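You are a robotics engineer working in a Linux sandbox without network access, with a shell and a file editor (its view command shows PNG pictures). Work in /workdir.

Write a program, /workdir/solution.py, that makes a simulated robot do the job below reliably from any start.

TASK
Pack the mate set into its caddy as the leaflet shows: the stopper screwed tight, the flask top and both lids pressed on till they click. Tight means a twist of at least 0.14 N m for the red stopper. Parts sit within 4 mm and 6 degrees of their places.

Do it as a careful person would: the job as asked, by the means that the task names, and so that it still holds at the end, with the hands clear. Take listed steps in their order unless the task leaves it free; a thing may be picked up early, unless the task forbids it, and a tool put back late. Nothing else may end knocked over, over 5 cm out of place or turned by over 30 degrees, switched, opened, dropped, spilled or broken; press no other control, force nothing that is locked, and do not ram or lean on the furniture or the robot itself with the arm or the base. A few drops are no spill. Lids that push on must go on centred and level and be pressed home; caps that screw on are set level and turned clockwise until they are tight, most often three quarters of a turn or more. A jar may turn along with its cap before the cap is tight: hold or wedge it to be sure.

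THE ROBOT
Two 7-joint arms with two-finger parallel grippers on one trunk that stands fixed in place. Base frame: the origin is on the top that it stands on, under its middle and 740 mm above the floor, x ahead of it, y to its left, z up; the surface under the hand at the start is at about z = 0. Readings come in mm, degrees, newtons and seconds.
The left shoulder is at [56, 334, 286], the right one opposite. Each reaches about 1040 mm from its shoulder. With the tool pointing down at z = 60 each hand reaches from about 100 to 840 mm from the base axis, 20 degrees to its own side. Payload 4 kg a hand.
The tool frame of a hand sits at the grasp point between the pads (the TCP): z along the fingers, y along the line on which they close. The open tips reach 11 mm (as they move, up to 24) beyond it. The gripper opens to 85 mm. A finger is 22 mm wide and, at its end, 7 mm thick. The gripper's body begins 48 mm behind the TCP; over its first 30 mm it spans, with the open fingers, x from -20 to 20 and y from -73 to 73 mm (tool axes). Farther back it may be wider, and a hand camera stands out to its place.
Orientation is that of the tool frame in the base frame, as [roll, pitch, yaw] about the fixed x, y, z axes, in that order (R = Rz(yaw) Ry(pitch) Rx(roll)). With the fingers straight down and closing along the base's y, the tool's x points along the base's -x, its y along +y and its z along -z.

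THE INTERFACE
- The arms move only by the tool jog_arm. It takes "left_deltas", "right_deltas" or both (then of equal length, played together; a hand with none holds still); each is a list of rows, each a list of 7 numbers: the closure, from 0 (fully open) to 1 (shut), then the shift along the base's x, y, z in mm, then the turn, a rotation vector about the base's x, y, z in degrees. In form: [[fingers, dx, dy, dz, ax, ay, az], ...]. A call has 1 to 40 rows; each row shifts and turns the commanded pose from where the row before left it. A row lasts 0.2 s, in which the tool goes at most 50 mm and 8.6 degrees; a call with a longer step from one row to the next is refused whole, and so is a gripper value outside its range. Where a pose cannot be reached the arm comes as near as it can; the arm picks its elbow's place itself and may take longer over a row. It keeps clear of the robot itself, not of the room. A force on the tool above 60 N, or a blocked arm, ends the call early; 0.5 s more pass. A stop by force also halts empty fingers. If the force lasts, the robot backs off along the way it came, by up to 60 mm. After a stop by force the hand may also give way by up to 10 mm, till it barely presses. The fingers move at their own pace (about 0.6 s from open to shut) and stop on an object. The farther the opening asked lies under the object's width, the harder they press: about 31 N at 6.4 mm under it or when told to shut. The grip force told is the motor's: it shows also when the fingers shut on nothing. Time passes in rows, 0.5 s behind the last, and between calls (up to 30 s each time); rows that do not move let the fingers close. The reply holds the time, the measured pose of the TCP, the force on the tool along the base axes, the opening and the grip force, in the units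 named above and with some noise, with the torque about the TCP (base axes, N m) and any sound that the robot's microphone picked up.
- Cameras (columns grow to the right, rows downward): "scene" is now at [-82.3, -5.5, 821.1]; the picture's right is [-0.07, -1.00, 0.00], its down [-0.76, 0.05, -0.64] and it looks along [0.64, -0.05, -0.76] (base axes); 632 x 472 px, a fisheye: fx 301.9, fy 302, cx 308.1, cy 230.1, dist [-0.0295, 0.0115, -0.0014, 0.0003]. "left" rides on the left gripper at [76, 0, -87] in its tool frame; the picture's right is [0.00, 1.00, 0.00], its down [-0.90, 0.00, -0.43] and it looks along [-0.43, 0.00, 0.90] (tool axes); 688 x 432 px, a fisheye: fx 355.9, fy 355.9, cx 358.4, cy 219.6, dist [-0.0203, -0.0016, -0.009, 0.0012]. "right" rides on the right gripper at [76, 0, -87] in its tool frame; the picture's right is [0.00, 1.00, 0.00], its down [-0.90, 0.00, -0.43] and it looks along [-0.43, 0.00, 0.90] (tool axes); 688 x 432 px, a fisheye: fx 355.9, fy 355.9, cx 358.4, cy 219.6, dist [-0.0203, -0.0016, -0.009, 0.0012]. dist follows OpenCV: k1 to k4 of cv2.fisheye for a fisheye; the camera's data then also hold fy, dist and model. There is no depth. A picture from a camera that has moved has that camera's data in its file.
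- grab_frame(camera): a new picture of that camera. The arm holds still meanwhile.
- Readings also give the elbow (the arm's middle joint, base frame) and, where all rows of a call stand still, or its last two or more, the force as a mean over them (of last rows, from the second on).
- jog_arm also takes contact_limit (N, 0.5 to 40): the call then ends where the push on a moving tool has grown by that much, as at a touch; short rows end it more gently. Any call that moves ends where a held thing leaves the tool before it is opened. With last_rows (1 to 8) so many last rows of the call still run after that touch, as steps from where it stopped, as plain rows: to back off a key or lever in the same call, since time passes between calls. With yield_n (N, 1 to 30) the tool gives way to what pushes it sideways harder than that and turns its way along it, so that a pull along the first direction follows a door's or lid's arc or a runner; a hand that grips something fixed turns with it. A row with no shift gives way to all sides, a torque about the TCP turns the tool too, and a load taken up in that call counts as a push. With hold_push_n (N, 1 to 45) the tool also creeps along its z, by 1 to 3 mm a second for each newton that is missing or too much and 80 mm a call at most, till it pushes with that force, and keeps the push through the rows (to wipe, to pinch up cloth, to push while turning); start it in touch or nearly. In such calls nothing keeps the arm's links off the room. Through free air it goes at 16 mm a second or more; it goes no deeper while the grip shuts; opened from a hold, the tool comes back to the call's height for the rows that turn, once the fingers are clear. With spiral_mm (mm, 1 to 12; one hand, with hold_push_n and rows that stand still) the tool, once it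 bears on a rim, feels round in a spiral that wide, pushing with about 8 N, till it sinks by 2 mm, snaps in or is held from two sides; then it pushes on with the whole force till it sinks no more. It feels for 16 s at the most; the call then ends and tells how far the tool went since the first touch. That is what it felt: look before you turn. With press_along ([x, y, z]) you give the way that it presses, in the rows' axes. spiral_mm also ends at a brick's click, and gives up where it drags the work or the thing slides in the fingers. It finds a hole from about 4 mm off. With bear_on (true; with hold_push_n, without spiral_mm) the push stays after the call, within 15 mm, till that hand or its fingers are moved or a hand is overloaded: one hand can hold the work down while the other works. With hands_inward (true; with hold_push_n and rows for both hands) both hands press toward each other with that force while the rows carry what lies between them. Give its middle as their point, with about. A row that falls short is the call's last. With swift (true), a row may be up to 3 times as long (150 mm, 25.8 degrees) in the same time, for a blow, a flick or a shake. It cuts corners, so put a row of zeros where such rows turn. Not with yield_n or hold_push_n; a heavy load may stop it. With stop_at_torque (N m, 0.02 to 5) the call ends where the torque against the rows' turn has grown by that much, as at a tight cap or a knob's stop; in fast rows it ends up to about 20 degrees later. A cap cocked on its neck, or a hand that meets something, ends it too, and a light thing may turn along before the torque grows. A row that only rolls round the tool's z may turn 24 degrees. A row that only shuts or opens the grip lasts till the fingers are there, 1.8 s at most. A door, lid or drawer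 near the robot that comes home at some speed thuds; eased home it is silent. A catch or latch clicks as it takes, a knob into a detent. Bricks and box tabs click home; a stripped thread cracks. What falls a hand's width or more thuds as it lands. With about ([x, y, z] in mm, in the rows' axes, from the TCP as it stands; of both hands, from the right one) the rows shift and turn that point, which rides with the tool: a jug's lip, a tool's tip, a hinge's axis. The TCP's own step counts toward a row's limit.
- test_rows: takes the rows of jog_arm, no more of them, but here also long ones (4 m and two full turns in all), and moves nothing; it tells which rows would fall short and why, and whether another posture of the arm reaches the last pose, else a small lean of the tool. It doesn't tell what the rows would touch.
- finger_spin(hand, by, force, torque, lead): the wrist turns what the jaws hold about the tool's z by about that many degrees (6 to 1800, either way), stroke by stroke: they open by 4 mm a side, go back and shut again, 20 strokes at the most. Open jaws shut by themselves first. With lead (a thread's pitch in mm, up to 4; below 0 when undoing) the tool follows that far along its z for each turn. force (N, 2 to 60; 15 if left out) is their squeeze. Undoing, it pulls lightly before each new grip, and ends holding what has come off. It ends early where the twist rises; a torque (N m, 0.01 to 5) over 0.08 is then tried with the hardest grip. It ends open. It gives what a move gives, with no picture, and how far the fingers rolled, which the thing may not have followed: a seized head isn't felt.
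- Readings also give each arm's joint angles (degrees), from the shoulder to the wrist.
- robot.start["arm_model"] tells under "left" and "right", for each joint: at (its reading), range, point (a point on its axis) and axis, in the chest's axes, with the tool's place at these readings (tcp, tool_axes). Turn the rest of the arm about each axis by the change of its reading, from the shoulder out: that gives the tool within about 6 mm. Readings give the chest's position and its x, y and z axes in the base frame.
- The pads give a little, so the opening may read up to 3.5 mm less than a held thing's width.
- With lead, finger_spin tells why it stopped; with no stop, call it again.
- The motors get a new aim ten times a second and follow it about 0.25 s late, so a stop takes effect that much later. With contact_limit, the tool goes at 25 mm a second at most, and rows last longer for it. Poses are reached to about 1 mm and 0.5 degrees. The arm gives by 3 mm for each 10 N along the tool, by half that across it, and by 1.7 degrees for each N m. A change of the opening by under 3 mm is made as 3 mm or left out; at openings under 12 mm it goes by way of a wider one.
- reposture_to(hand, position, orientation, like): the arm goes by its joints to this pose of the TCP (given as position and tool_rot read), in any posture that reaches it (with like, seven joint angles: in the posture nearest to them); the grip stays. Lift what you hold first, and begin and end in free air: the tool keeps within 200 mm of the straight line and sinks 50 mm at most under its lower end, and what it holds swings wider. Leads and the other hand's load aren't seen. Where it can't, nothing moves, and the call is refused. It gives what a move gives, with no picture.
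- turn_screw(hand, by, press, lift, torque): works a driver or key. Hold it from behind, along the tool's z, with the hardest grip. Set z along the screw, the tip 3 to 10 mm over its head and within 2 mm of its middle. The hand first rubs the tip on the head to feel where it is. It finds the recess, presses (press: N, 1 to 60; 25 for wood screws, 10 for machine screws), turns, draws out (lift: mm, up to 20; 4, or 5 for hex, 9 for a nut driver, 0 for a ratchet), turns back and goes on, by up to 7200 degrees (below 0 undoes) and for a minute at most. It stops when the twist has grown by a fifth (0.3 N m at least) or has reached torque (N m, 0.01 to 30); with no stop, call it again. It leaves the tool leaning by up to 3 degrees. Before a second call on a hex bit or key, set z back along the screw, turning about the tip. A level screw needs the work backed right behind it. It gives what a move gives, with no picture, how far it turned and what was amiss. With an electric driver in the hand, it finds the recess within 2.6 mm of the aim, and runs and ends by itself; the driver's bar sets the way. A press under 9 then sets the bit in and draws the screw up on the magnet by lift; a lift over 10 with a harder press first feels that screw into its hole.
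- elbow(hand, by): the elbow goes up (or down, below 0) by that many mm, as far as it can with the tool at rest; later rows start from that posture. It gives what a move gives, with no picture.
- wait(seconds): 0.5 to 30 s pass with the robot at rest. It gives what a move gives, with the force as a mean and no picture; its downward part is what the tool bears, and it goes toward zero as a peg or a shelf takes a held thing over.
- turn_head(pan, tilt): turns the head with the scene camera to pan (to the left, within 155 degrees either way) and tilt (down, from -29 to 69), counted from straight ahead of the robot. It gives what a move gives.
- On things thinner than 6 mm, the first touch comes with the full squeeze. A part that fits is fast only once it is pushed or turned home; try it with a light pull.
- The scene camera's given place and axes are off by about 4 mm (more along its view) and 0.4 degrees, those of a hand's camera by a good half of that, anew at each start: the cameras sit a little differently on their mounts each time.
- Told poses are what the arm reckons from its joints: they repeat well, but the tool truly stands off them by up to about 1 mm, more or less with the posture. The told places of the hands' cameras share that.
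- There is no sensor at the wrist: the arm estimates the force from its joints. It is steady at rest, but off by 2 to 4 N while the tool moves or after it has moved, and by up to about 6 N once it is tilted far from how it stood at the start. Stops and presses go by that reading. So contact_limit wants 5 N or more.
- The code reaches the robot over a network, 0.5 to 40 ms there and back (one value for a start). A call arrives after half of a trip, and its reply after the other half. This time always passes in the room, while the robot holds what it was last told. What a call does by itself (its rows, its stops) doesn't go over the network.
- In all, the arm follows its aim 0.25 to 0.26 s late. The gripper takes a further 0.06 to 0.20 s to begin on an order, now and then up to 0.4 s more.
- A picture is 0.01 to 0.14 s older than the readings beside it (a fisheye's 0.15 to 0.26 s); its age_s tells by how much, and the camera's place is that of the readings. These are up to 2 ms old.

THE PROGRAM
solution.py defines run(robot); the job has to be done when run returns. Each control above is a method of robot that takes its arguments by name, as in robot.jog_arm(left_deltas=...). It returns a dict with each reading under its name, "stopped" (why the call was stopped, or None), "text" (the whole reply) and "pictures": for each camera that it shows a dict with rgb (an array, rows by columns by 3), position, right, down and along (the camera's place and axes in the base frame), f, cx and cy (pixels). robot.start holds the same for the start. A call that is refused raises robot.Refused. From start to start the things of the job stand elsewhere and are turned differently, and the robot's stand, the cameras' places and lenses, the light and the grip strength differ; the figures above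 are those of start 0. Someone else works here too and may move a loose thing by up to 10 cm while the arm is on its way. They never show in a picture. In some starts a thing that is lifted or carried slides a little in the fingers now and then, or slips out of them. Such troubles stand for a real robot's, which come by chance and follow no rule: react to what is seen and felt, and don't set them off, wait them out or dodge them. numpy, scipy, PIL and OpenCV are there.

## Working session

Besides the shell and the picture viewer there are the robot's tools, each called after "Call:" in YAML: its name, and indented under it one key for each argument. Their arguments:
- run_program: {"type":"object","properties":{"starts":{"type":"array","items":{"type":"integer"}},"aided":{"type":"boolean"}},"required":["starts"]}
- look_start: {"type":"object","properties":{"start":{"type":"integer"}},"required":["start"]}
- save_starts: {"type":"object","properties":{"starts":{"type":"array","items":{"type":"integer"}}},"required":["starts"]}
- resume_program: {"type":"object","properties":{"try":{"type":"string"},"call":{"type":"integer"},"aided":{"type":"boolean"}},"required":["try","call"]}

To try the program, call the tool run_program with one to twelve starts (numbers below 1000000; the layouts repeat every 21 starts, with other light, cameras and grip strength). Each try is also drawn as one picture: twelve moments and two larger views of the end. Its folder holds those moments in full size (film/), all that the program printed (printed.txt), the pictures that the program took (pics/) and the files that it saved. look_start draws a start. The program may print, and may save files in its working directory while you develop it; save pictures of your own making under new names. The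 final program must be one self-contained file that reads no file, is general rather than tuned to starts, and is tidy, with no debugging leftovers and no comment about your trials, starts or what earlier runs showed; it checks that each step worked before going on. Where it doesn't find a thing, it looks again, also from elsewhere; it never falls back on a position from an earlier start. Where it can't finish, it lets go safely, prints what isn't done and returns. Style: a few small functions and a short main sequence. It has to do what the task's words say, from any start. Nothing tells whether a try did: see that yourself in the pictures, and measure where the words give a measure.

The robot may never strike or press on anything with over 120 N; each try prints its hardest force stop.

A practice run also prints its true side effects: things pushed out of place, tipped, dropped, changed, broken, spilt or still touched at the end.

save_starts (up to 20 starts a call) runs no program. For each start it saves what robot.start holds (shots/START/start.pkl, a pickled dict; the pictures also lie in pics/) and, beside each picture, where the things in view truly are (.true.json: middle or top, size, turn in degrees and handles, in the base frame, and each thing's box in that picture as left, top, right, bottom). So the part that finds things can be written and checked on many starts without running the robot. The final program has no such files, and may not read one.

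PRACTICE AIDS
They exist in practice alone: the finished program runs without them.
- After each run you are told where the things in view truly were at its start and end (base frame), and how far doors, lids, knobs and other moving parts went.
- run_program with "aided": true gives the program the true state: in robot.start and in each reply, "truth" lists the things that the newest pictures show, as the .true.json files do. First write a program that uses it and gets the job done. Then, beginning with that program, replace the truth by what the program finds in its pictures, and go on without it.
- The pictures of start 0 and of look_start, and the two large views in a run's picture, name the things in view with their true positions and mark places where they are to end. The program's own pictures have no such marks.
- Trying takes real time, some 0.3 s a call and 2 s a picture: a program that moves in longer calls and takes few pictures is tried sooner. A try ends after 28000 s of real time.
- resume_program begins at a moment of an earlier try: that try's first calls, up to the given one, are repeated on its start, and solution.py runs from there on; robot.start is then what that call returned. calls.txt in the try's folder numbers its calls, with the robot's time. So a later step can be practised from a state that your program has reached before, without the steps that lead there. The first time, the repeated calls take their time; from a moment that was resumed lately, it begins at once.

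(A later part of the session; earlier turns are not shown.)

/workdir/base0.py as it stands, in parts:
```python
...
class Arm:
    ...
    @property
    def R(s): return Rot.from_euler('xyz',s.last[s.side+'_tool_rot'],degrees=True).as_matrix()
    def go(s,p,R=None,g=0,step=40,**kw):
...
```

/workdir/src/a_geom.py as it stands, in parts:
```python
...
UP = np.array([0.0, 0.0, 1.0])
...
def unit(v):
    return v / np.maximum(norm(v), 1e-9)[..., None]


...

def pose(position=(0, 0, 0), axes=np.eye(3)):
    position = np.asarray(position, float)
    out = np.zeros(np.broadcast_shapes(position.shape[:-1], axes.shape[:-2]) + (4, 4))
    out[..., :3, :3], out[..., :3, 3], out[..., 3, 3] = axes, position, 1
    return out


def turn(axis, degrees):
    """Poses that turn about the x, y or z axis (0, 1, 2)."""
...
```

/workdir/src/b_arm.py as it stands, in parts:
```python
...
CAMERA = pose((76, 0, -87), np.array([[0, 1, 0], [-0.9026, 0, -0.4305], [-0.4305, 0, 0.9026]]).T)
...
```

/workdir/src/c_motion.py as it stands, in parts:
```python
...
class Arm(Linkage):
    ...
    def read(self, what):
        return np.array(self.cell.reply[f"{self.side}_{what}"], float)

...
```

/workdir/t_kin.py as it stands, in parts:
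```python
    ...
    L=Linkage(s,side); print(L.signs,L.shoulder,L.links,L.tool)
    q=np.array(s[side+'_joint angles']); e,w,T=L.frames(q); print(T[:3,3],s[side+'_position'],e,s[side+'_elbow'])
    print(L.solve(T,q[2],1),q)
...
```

```bash
cd /workdir; ls runs/007_start4; head -12 runs/007_start4/printed.txt; grep -c . runs/007_start4/printed.txt; grep -E "none|DBG" runs/007_start4/printed.txt; mkdir -p data; cp runs/007_start4/shots.pkl data/geo4.pkl; python3 -c "
import pickle,cv2,numpy as np
S=pickle.load(open('data/geo4.pkl','rb'))
print([(i,s['tag']) for i,s in enumerate(S)])
ims=[s['pic']['rgb'] for s in S if s['tag'][:4] in ('hand','self')]
W=np.vstack([np.hstack(ims[i*3:i*3+3]) for i in range(3)]); cv2.imwrite('v/a.png',W[...,::-1])
ims=[s['pic']['rgb'] for s in S[2:36:3]]
W=np.vstack([np.hstack(ims[i*3:i*3+3]) for i in range(4)]); cv2.imwrite('v/b.png',W[...,::-1])
"
```

```text
calls.txt
film
film.png
pics
printed.txt
shots.pkl
solution.py
left 7.9 [-37.7   2.6  -2.6  79.5   0.2  97.9 155.2] [-35.3   2.6   0.   79.5   0.   97.9 155.3] 0.3 None
right 12.2 [-38.4   2.4  -3.3  79.7   0.2  97.7 155.1] [-35.3   2.6   0.   79.5   0.   97.9 155.3] 0.71 None
left 15.5 [ -6.4  19.1 -26.8 114.8  11.1  48.8 153.4] [ -5.   18.7 -25.  115.   10.4  48.4 154.2] 0.42 None
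left 26.0 [ -3.4  18.5 -22.7 115.    9.1  48.3 -24.4] [ -5.1  18.7 -25.  115.   10.4  48.4 -25.7] 0.73 None
left 31.0 [-18.8  45.6   0.3  90.8 -28.3  82.  -27.1] [-18.9  45.3   0.   90.9 -28.   81.8 -27.4] 0.69 None
left 44.3 [-55.   43.  -79.4 117.1  48.3  63.6 132.7] [-55.2  43.4 -80.  117.1  48.8  64.1 132.3] 0.59 None
left 57.8 [-54.1  40.5 -76.5 116.9  46.   61.8 -44.8] [-55.3  43.4 -80.  117.1  48.7  64.1 -47.6] 0.73 None
left 66.2 [-42.7  42.3   0.4 102.  -32.9  73.1 -26.3] [-43.   42.2   0.  102.  -32.7  73.  -26.5] 0.64 None
left 75.2 [ -35.3   50.1  -48.3   90.2 -137.9  -59.2  -25.1] [ -36.1   50.9  -50.    89.9 -136.7  -60.2  -26. ] 0.73 None
left 85.6 [ -36.9   52.   -52.4   89.9 -134.4  -61.4  152.1] [ -36.1   50.9  -50.    89.9 -136.7  -60.2  154.1] 0.45 None
left 102.4 [-40.2  49.2   0.  100.6 123.3 -56.7 143.8] [-40.1  49.2   0.  100.3 123.8 -56.9 143.4] 1.04 None
left 109.1 [  0.2  37.7 -25.2 101.   21.6  45.9 143.8] [  0.2  37.8 -25.  100.8  21.1  46.1 144.6] 0.75 None
50
[(0, 'green yerba tin'), (1, 'green yerba tin'), (2, 'green yerba tin'), (3, 'white sugar tin'), (4, 'white sugar tin'), (5, 'white sugar tin'), (6, 'green tin lid'), (7, 'green tin lid'), (8, 'green tin lid'), (9, 'white tin lid'), (10, 'white tin lid'), (11, 'white tin lid'), (12, 'metal straw'), (13, 'metal straw'), (14, 'metal straw'), (15, 'straw brush'), (16, 'straw brush'), (17, 'straw brush'), (18, 'mate caddy'), (19, 'mate caddy'), (20, 'mate caddy'), (21, 'blue flask'), (22, 'blue flask'), (23, 'blue flask'), (24, 'flask top'), (25, 'flask top'), (26, 'flask top'), (27, 'red stopper'), (28, 'red stopper'), (29, 'red stopper'), (30, 'small gourd'), (31, 'small gourd'), (32, 'small gourd'), (33, 'mate caddy'), (34, 'mate caddy'), (35, 'mate caddy'), (36, 'hand85'), (37, 'self85'),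 (38, 'handb85'), (39, 'hand40'), (40, 'self40'), (41, 'handb40'), (42, 'hand0'), (43, 'self0'), (44, 'handb0')]
```

View /workdir/v/a.png

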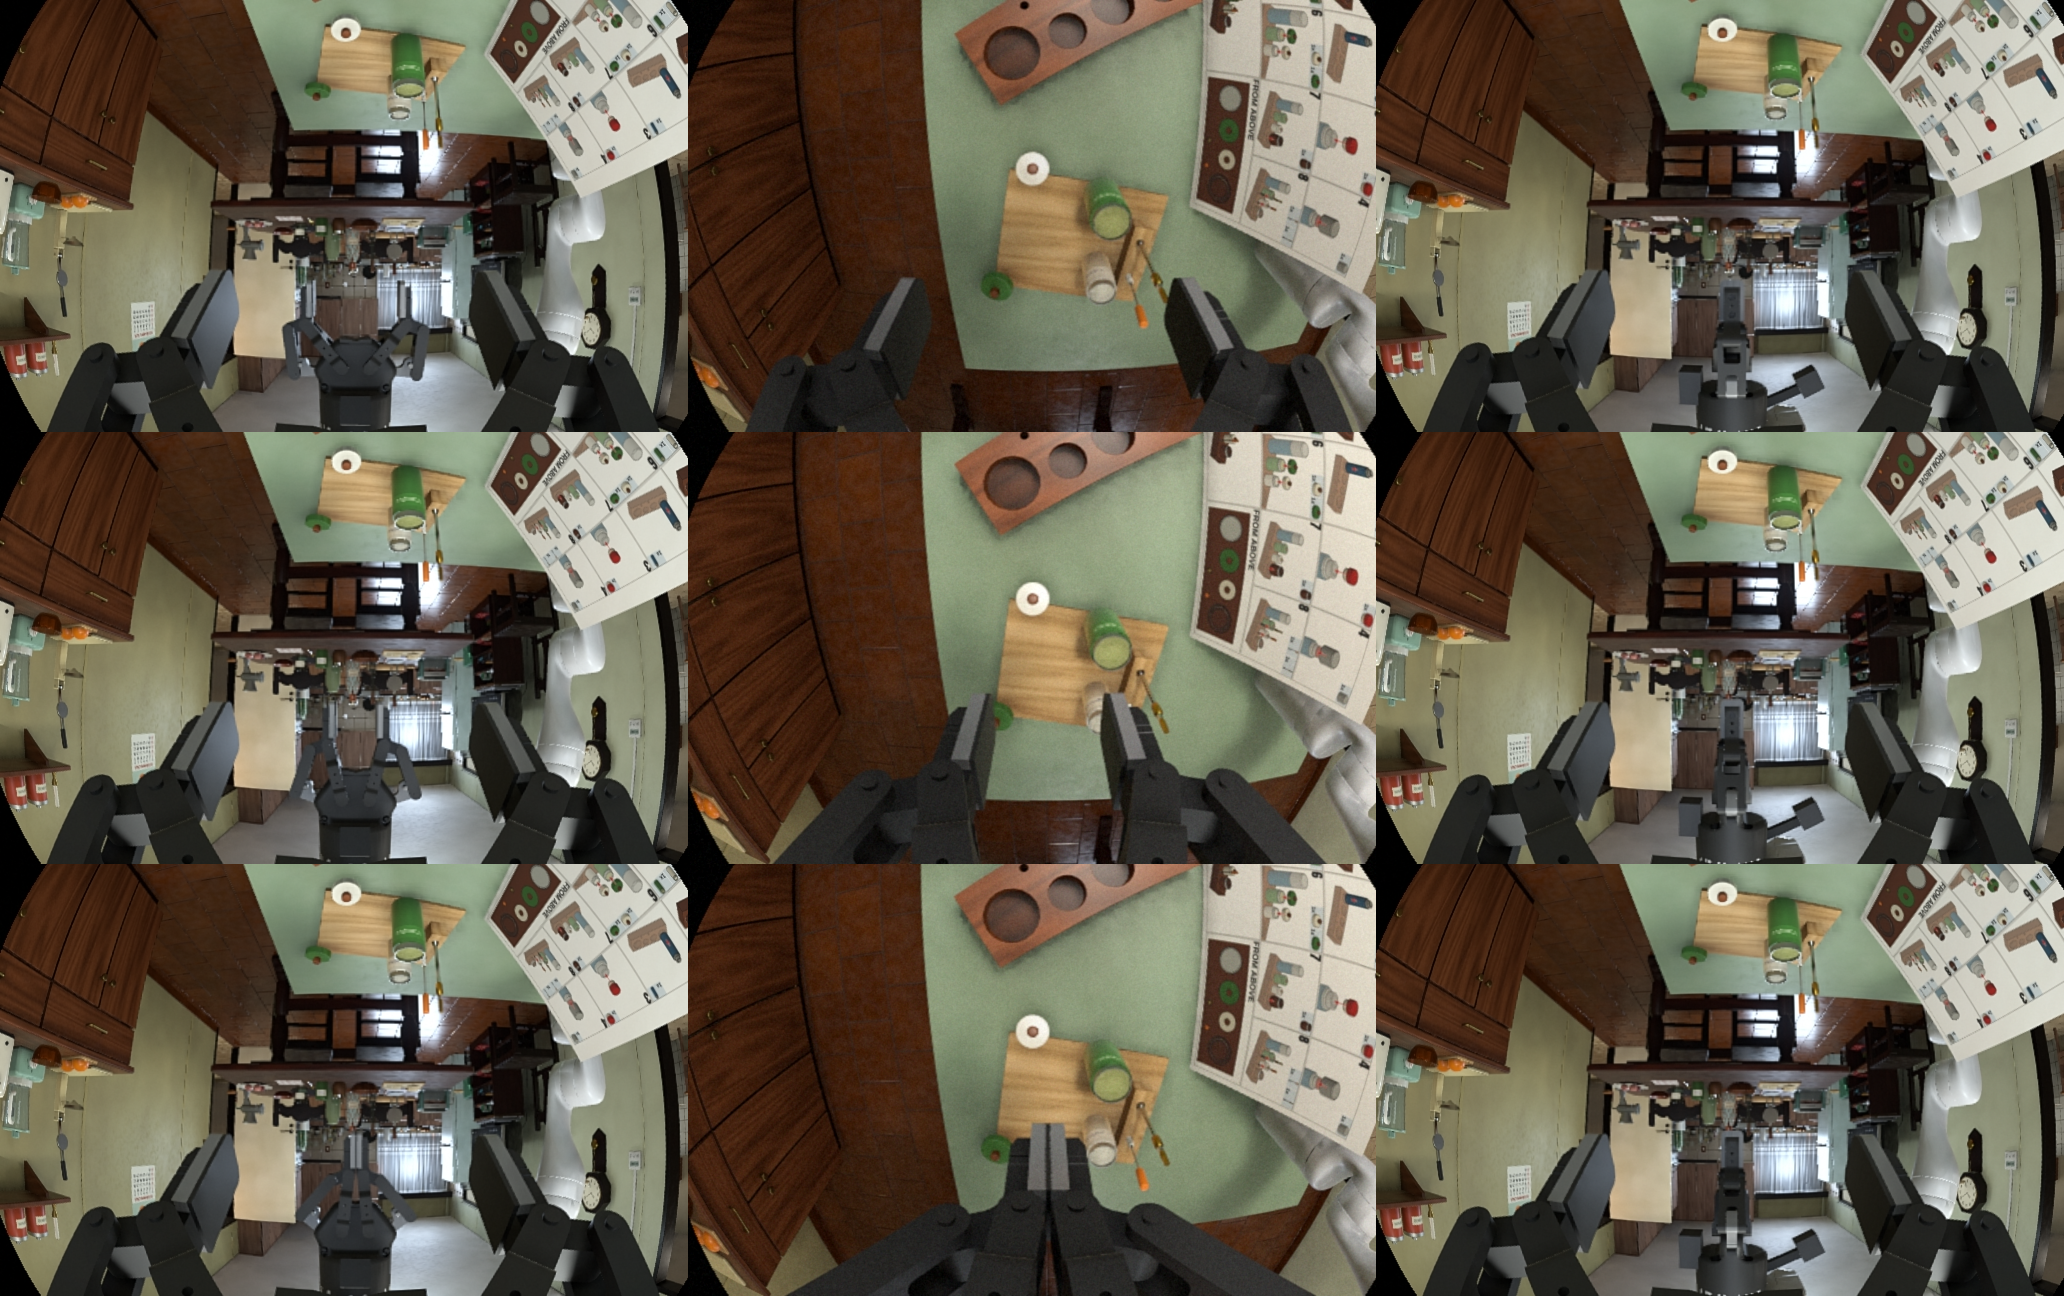

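View /workdir/v/b.png

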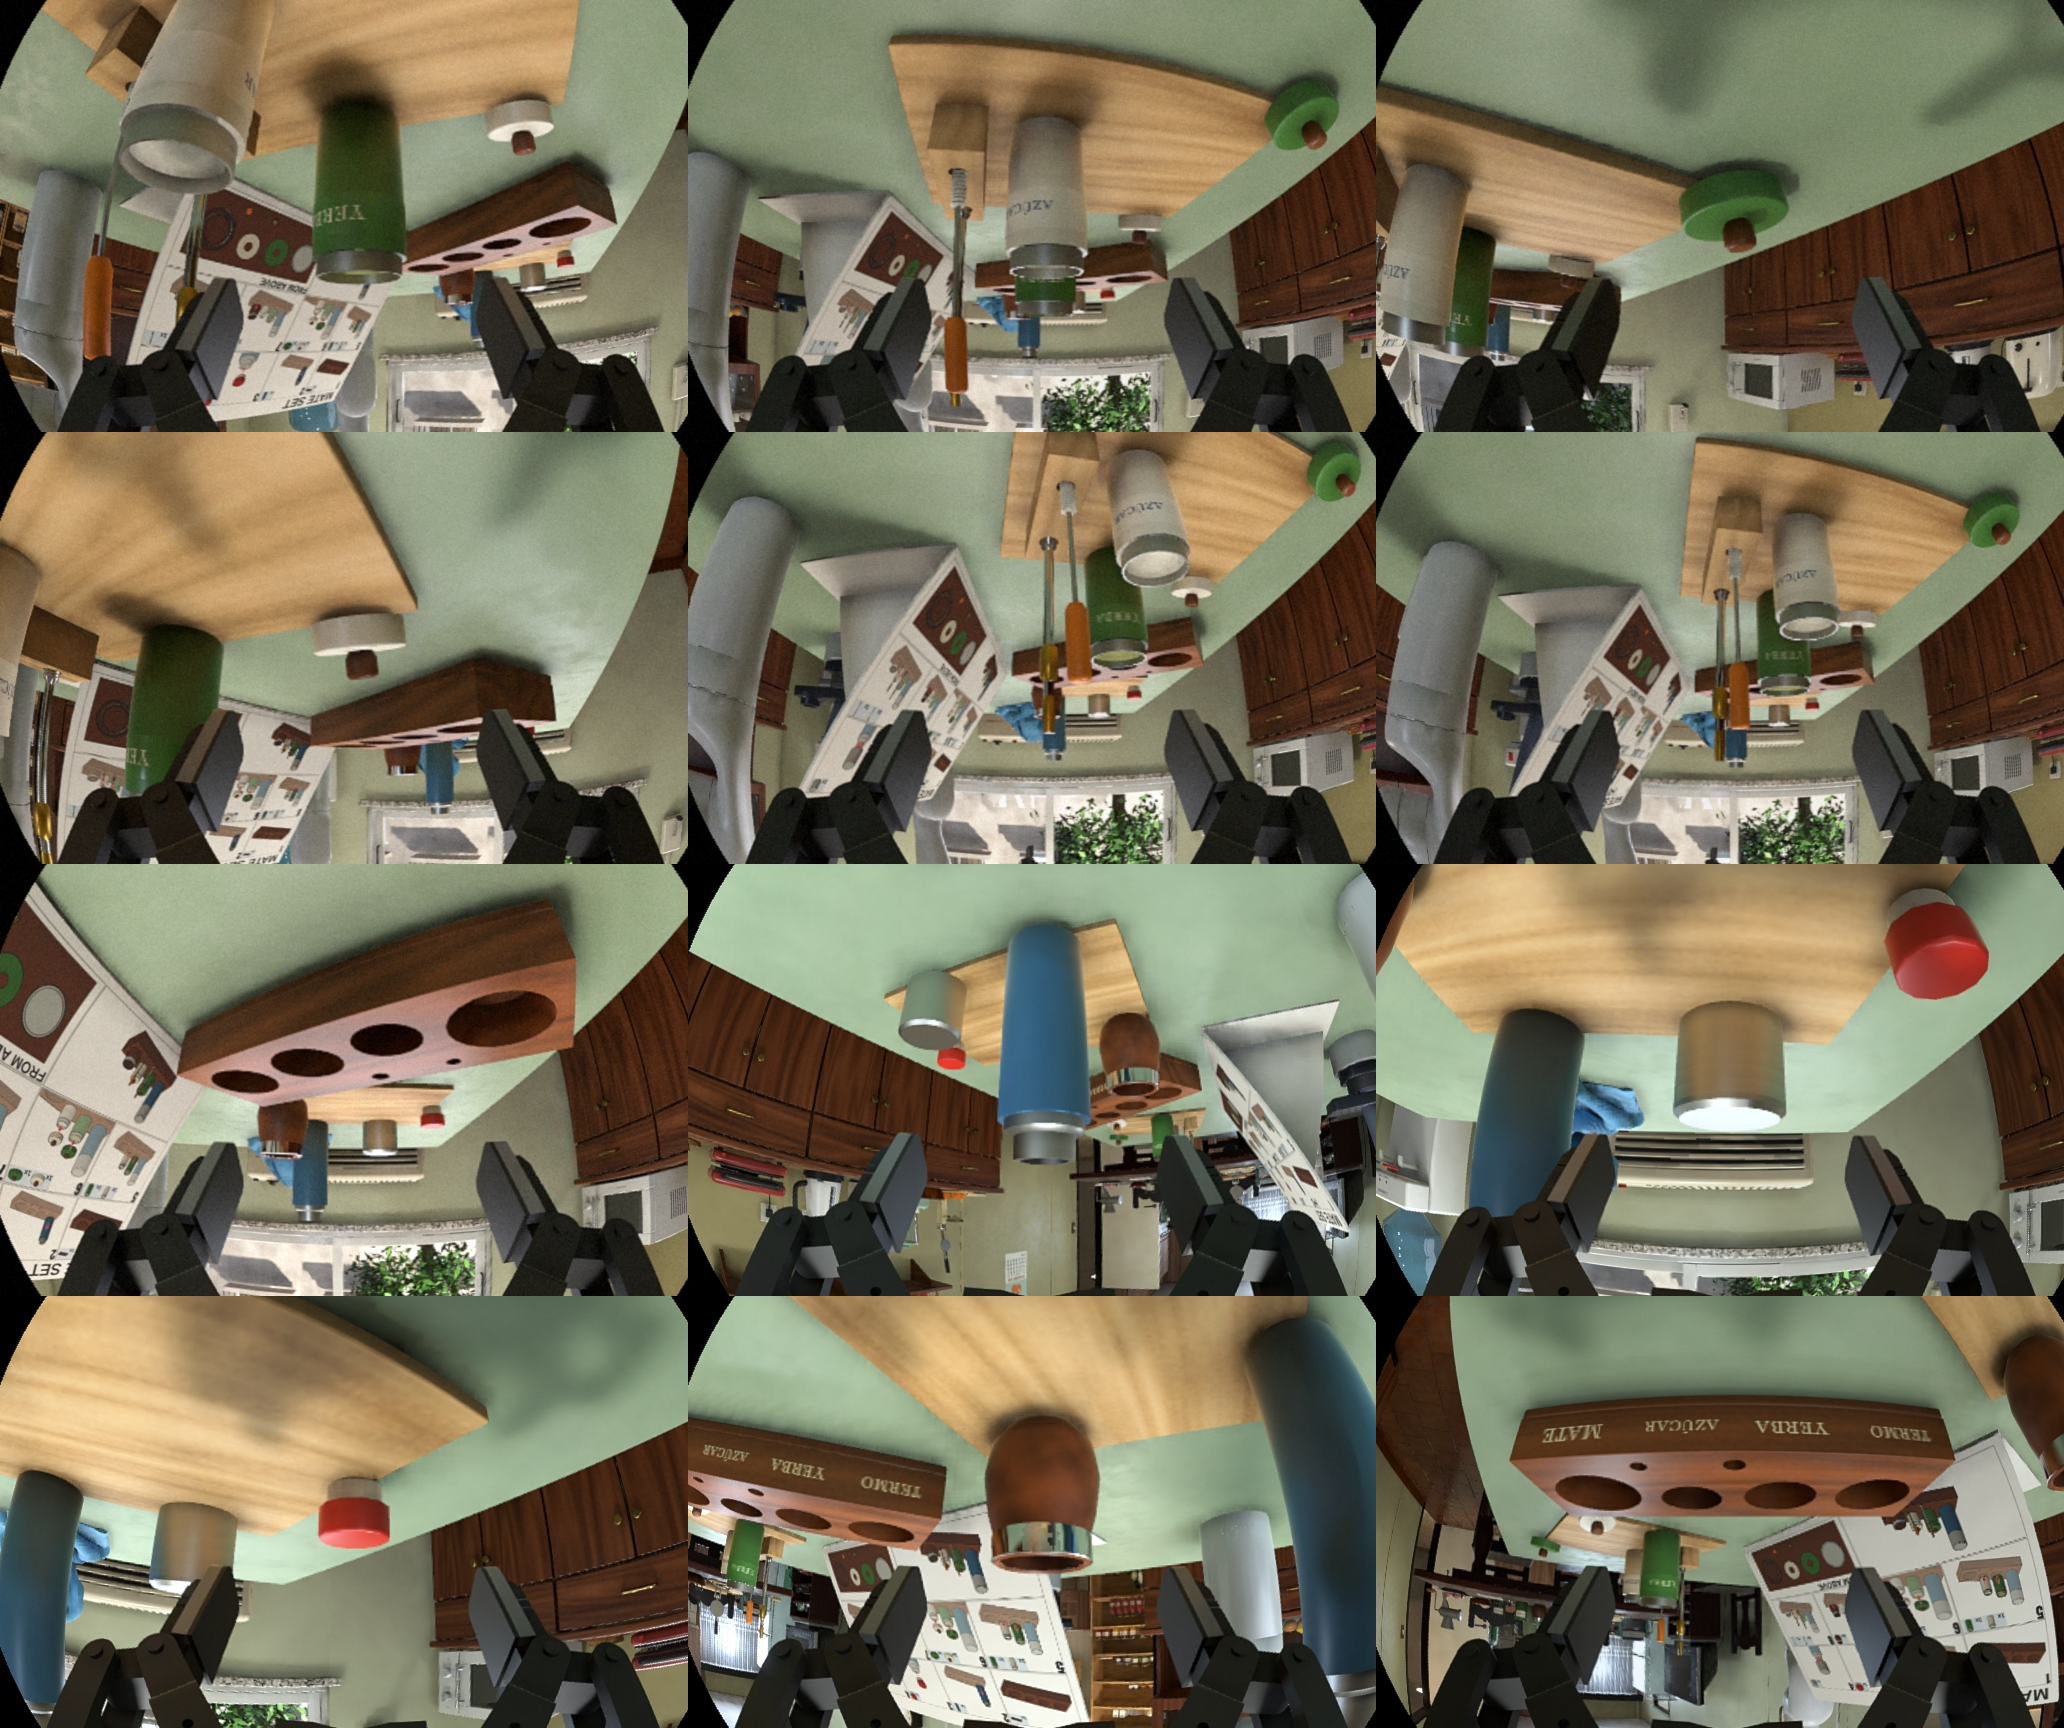

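```bash
cd /workdir; cat > util.py <<'E'
import pickle
exec(open('/workdir/src/a_geom.py').read()+open('/workdir/src/b_arm.py').read())
np.set_printoptions(precision=1,suppress=True,linewidth=200)
def proj(p,X):
    d=X-p['position']; x,y,z=d@p['right'],d@p['down'],d@p['along']
    r=np.maximum(np.hypot(x,y),1e-9); t=np.arctan2(r,z); k=p['dist']
    s=t*(1+t*t*(k[0]+t*t*(k[1]+t*t*(k[2]+t*t*k[3]))))/r
    return np.stack([p['cx']+p['f']*s*x,p['cy']+p['fy']*s*y],-1)
def rect(p,o,u,v,ur,vr,sc=4,gr=10,gain=1):
    U,V=np.meshgrid(np.arange(ur[0],ur[1],1/sc),np.arange(vr[1],vr[0],-1/sc))
    uv=proj(p,o+U[...,None]*u+V[...,None]*v).astype(np.float32)
    im=cv2.remap(p['rgb'],uv[...,0],uv[...,1],cv2.INTER_CUBIC)
    im=(255*(im/255.)**(1/gain)).astype(np.uint8)
    if gr:
        for a in range(int(np.ceil(ur[0]/gr))*gr,ur[1],gr):
            x=int(round((a-ur[0])*sc)); im[::4,x]=(255,255,0); cv2.putText(im,str(a),(x,10),0,.33,(255,0,255))
        for b in range(int(np.floor(vr[1]/gr))*gr,vr[0],-gr):
            y=int(round((vr[1]-b)*sc)); im[y,::4]=(255,255,0); cv2.putText(im,str(b),(0,y),0,.33,(255,0,255))
    return im
def tile(ims,cols):
    h=max(i.shape[0] for i in ims); w=max(i.shape[1] for i in ims)
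    W=np.zeros((h*((len(ims)+cols-1)//cols),w*cols,3),np.uint8)
    for k,i in enumerate(ims): W[h*(k//cols):h*(k//cols)+i.shape[0],w*(k%cols):w*(k%cols)+i.shape[1]]=i
    return W
def save(f,im): cv2.imwrite('/workdir/v/'+f+'.png',np.ascontiguousarray(im[...,::-1]))
def toolpose(r,side): return pose(r[side+'_position'],Rotation.from_euler('xyz',r[side+'_tool_rot'],degrees=True).as_matrix())
E
python3 -c "
exec(open('util.py').read())
S=pickle.load(open('data/geo4.pkl','rb'))
ims=[]
for i,ax in ((36,1),(39,1),(42,1),(38,0)):
    s=S[i];T=toolpose(s['reply'],'left')
    ims.append(rect(s['pic'],T[:3,3],T[:3,ax],T[:3,2],(-110,110),(-160,35),4,10,1.8))
save('a',tile(ims,2))
for s in S[:6]+S[21:24]:
    T=toolpose(s['reply'],s['cam']); p=s['pic']
    C=np.linalg.inv(T)@pose(p['position'],np.c_[p['right'],p['down'],p['along']]); print(C[:3,3],C[:3,2]*100,p['f'],p['cx'],p['cy'],p['age_s'])
"
```

```text
[ 75.6   0.3 -87.4] [-43.   -0.   90.3] 355.9 358.4 219.6 0.216
[ 75.8  -0.4 -87.4] [-43.    0.   90.3] 355.9 358.4 219.6 0.2
[ 76.    0.1 -87.7] [-43.    0.1  90.3] 355.9 358.4 219.6 0.214
[ 75.7   0.4 -87.5] [-43.1   0.   90.3] 355.9 358.4 219.6 0.212
[ 76.1  -0.5 -87.2] [-43.1   0.1  90.2] 355.9 358.4 219.6 0.212
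[ 75.6   0.2 -87.2] [-43.    0.1  90.3] 355.9 358.4 219.6 0.198
[ 74.3   0.3 -86.2] [-42.9   0.   90.3] 355.9 358.4 219.6 0.178
[ 77.1  -0.4 -86.2] [-43.1   0.1  90.2] 355.9 358.4 219.6 0.176
[ 75.4  -1.  -86. ] [-43.    0.1  90.3] 355.9 358.4 219.6 0.183
```

View /workdir/v/a.png

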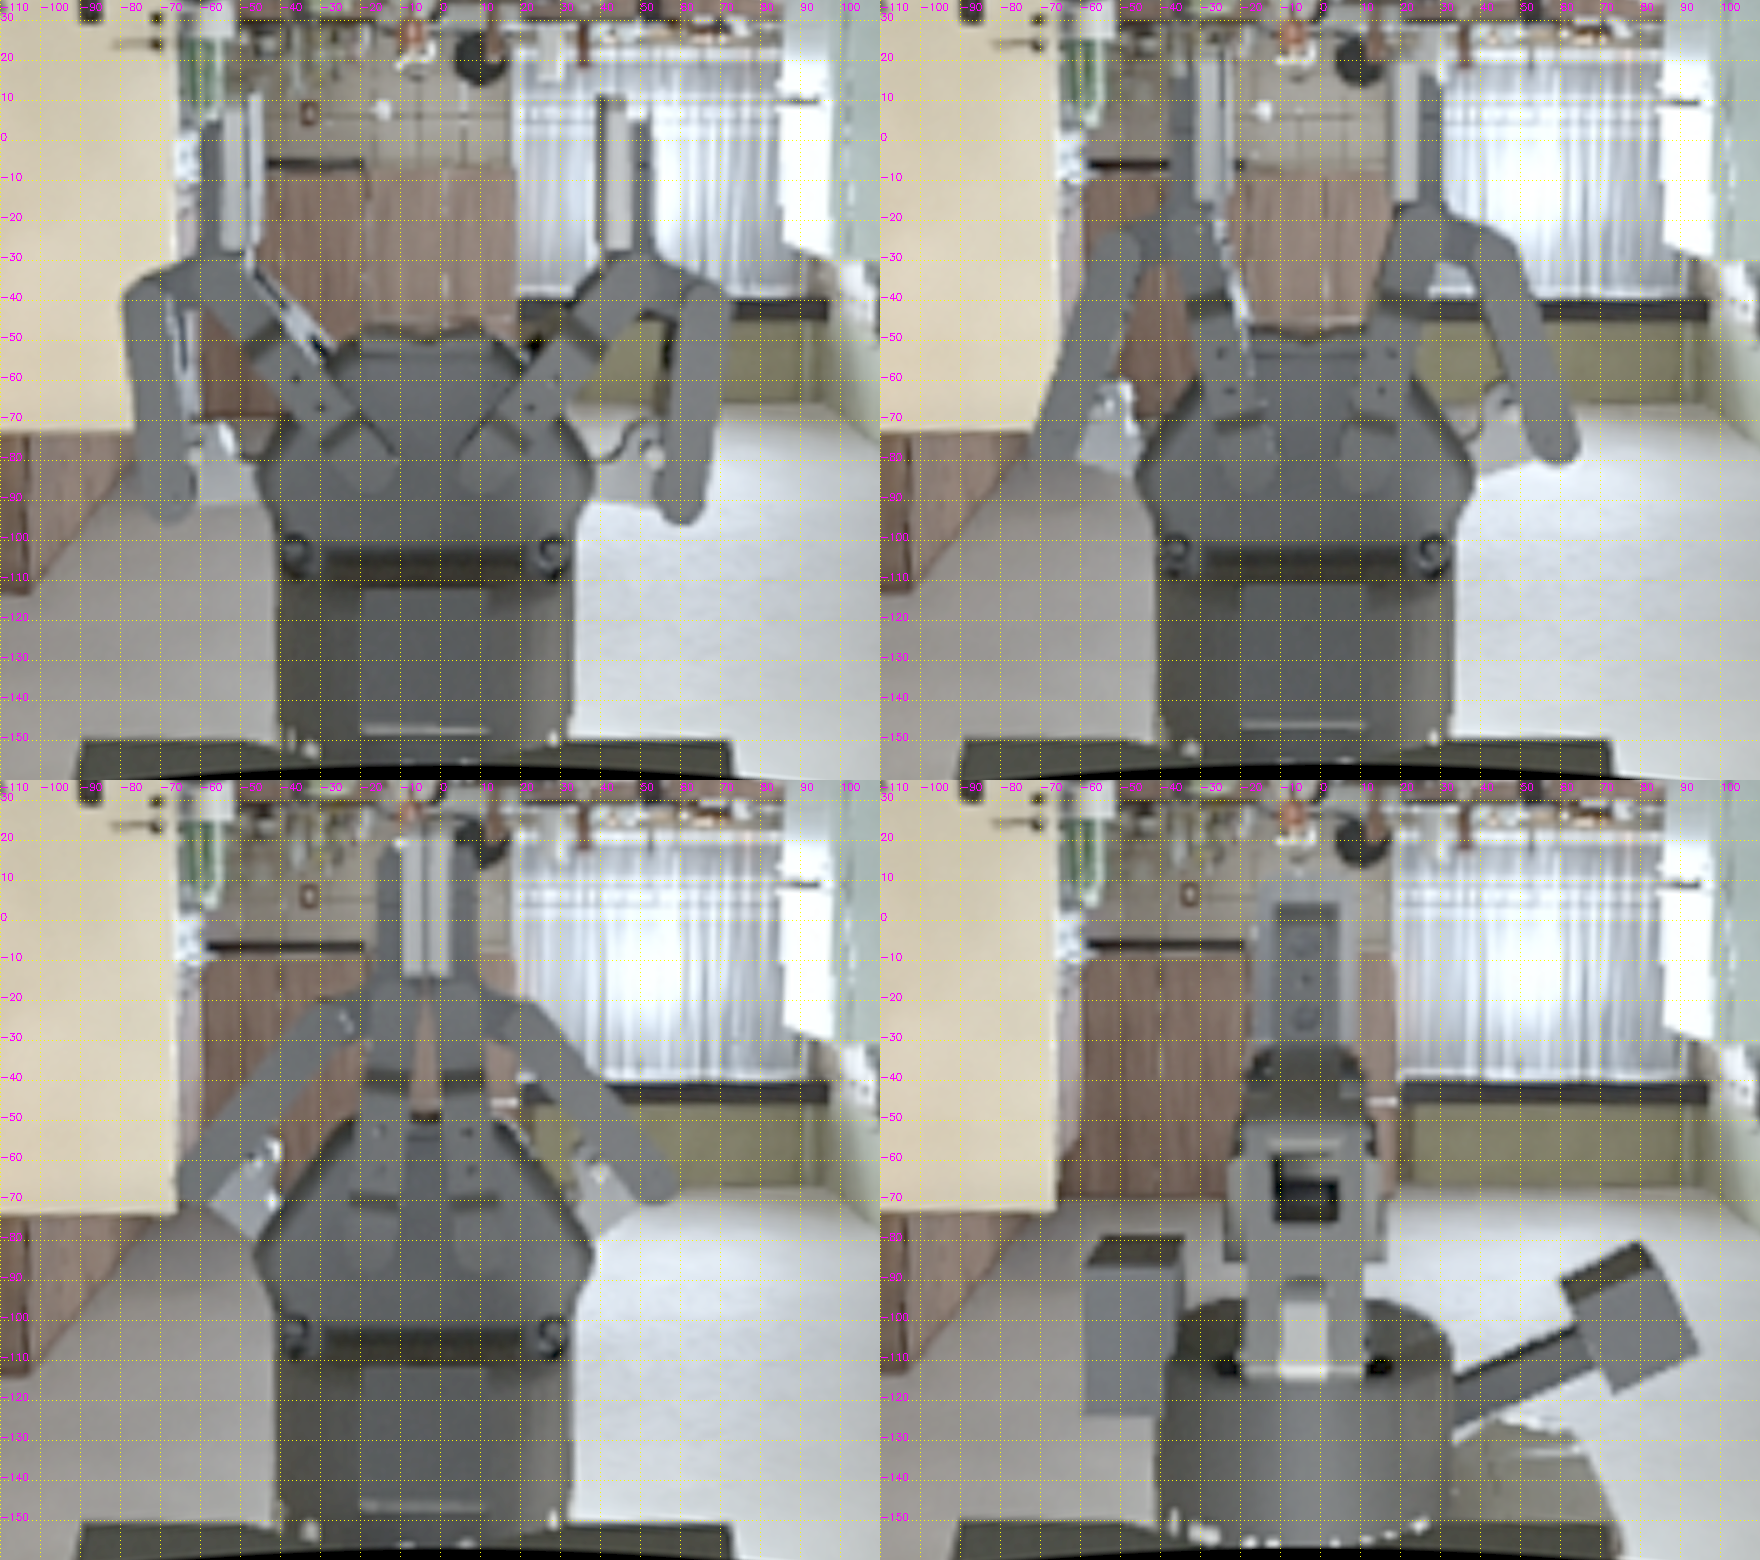

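```bash
cd /workdir; python3 -c "
exec(open('util.py').read())
np.set_printoptions(precision=2)
S=pickle.load(open('data/geo4.pkl','rb'))
for side in ('left','right'):
    A=[];b=[];rv=[]
    for s in S:
        if s['cam']!=side: continue
        T=toolpose(s['reply'],side); p=s['pic']
        A.append(np.c_[T[:3,:3],np.eye(3)]); b.append(p['position']-T[:3,3])
        rv.append(Rotation.from_matrix(T[:3,:3].T@np.c_[p['right'],p['down'],p['along']]@CAMERA[:3,:3].T).as_rotvec(degrees=True))
    A=np.vstack(A);b=np.concatenate(b)
    x=np.linalg.lstsq(A,b,rcond=None)[0]; print(side,x,(A@x-b).std(),np.mean(rv,0),np.std(rv,0))
    print((A@x-b).reshape(-1,3)[:21].T)
ims=[]
for i in (2,5,8,11,23,26,29,32):
    s=S[i];t=s['truth'][s['tag']];c=np.array(t['centre']);p=s['pic']
    u=unit(np.cross(c-p['position'],UP)); h=t['size'][2]; sc=8 if h<90 else 4
    ims.append(rect(p,c-UP*h/2,u,UP,(-30*8//sc,30*8//sc),(-15,-15+880//sc),sc,10,1.3))
save('a',tile(ims,4))
"
```

```text
left [ 75.7   -0.   -86.91   0.21   0.4    0.32] 0.15600833783850052 [-0.01  0.02 -0.05] [0.03 0.03 0.03]
[[ 0.11  0.11 -0.25  0.15 -0.19  0.01 -0.05  0.01 -0.13 -0.05  0.31  0.15 -0.15 -0.24 -0.09  0.1   0.06  0.41 -0.   -0.09 -0.15]
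 [ 0.07  0.01 -0.22 -0.03 -0.05  0.29 -0.04 -0.14  0.04  0.08  0.16  0.24  0.02 -0.02 -0.2   0.02  0.04 -0.1  -0.05  0.09 -0.01]
 [-0.21 -0.13 -0.06 -0.24  0.06  0.05 -0.1   0.13  0.04  0.33  0.03  0.14 -0.    0.2  -0.36  0.13 -0.1   0.14  0.17 -0.07  0.15]]
right [ 75.65  -0.01 -87.16   1.27   0.26  -0.8 ] 0.12441546968620383 [-0.04  0.02 -0.04] [0.06 0.04 0.03]
[[-0.12 -0.18 -0.07 -0.12  0.02  0.01  0.27 -0.13  0.08 -0.07 -0.08  0.05  0.18 -0.03 -0.11  0.18  0.03  0.03  0.03  0.03  0.03]
 [-0.08 -0.17 -0.15  0.15 -0.13  0.08 -0.13 -0.1   0.03 -0.26  0.12  0.    0.1   0.03 -0.24  0.16  0.06  0.16  0.16  0.16  0.06]
 [ 0.19  0.16 -0.16  0.19 -0.04  0.04  0.03 -0.07 -0.26  0.02  0.06  0.04  0.29  0.03 -0.06 -0.07 -0.07 -0.07 -0.07 -0.07 -0.07]]
```

View /workdir/v/a.png

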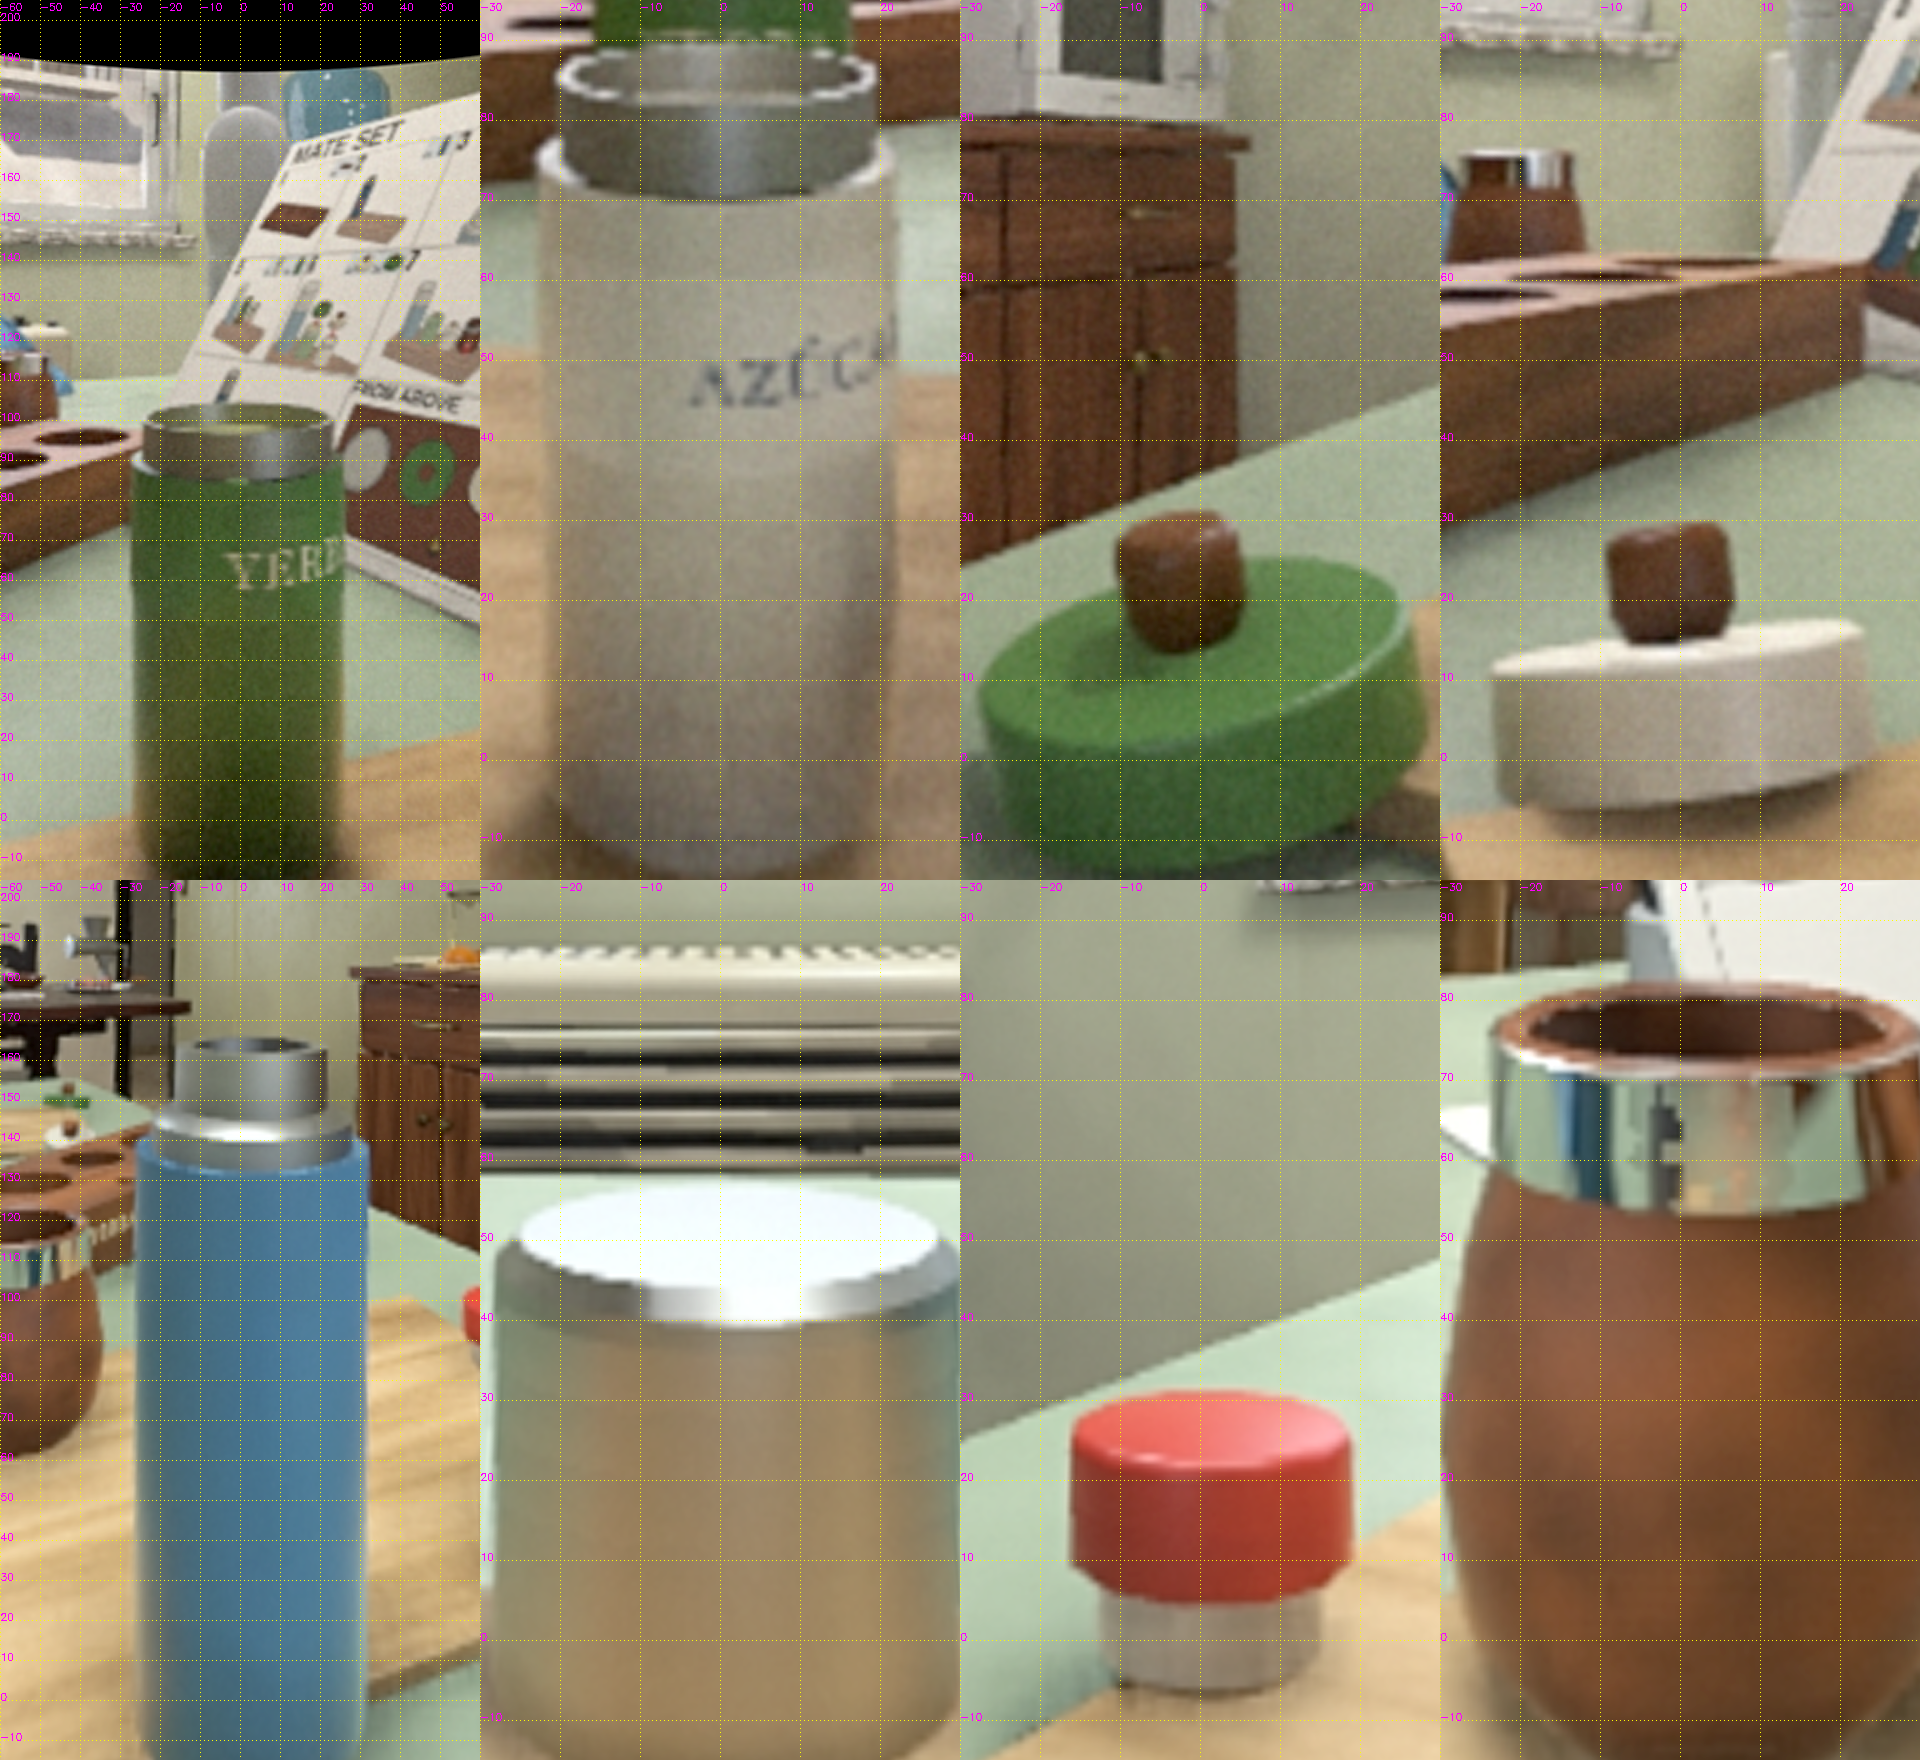

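```bash
cd /workdir; python3 -c "
exec(open('util.py').read())
S=pickle.load(open('data/geo4.pkl','rb'))
ims=[]
for i,n in ((14,'metal straw'),(13,'metal straw'),(12,'metal straw'),(14,'straw brush'),(5,'straw brush'),(17,'straw brush'),(16,'straw brush'),(15,'straw brush')):
    s=S[i];t=s['truth'][n];c=np.array(t['centre']);p=s['pic']
    u=unit(np.cross(c-p['position'],UP)); h=t['size'][2]
    ims.append(rect(p,c-UP*h/2,u,UP,(-22,22),(10,180),5,10,1.3))
A=tile(ims,8)
ims=[]
for i in (18,33):
    s=S[i];t=s['truth']['mate caddy'];T=pose(t['centre'])@turn(2,t['yaw'])
    ims.append(rect(s['pic'],T[:3,3]+UP*23,T[:3,0],T[:3,1],(-160,160),(-62,62),4,10,1.2))
save('a',tile([A,tile(ims,1)],1))
"
```

```text
(no output)
```

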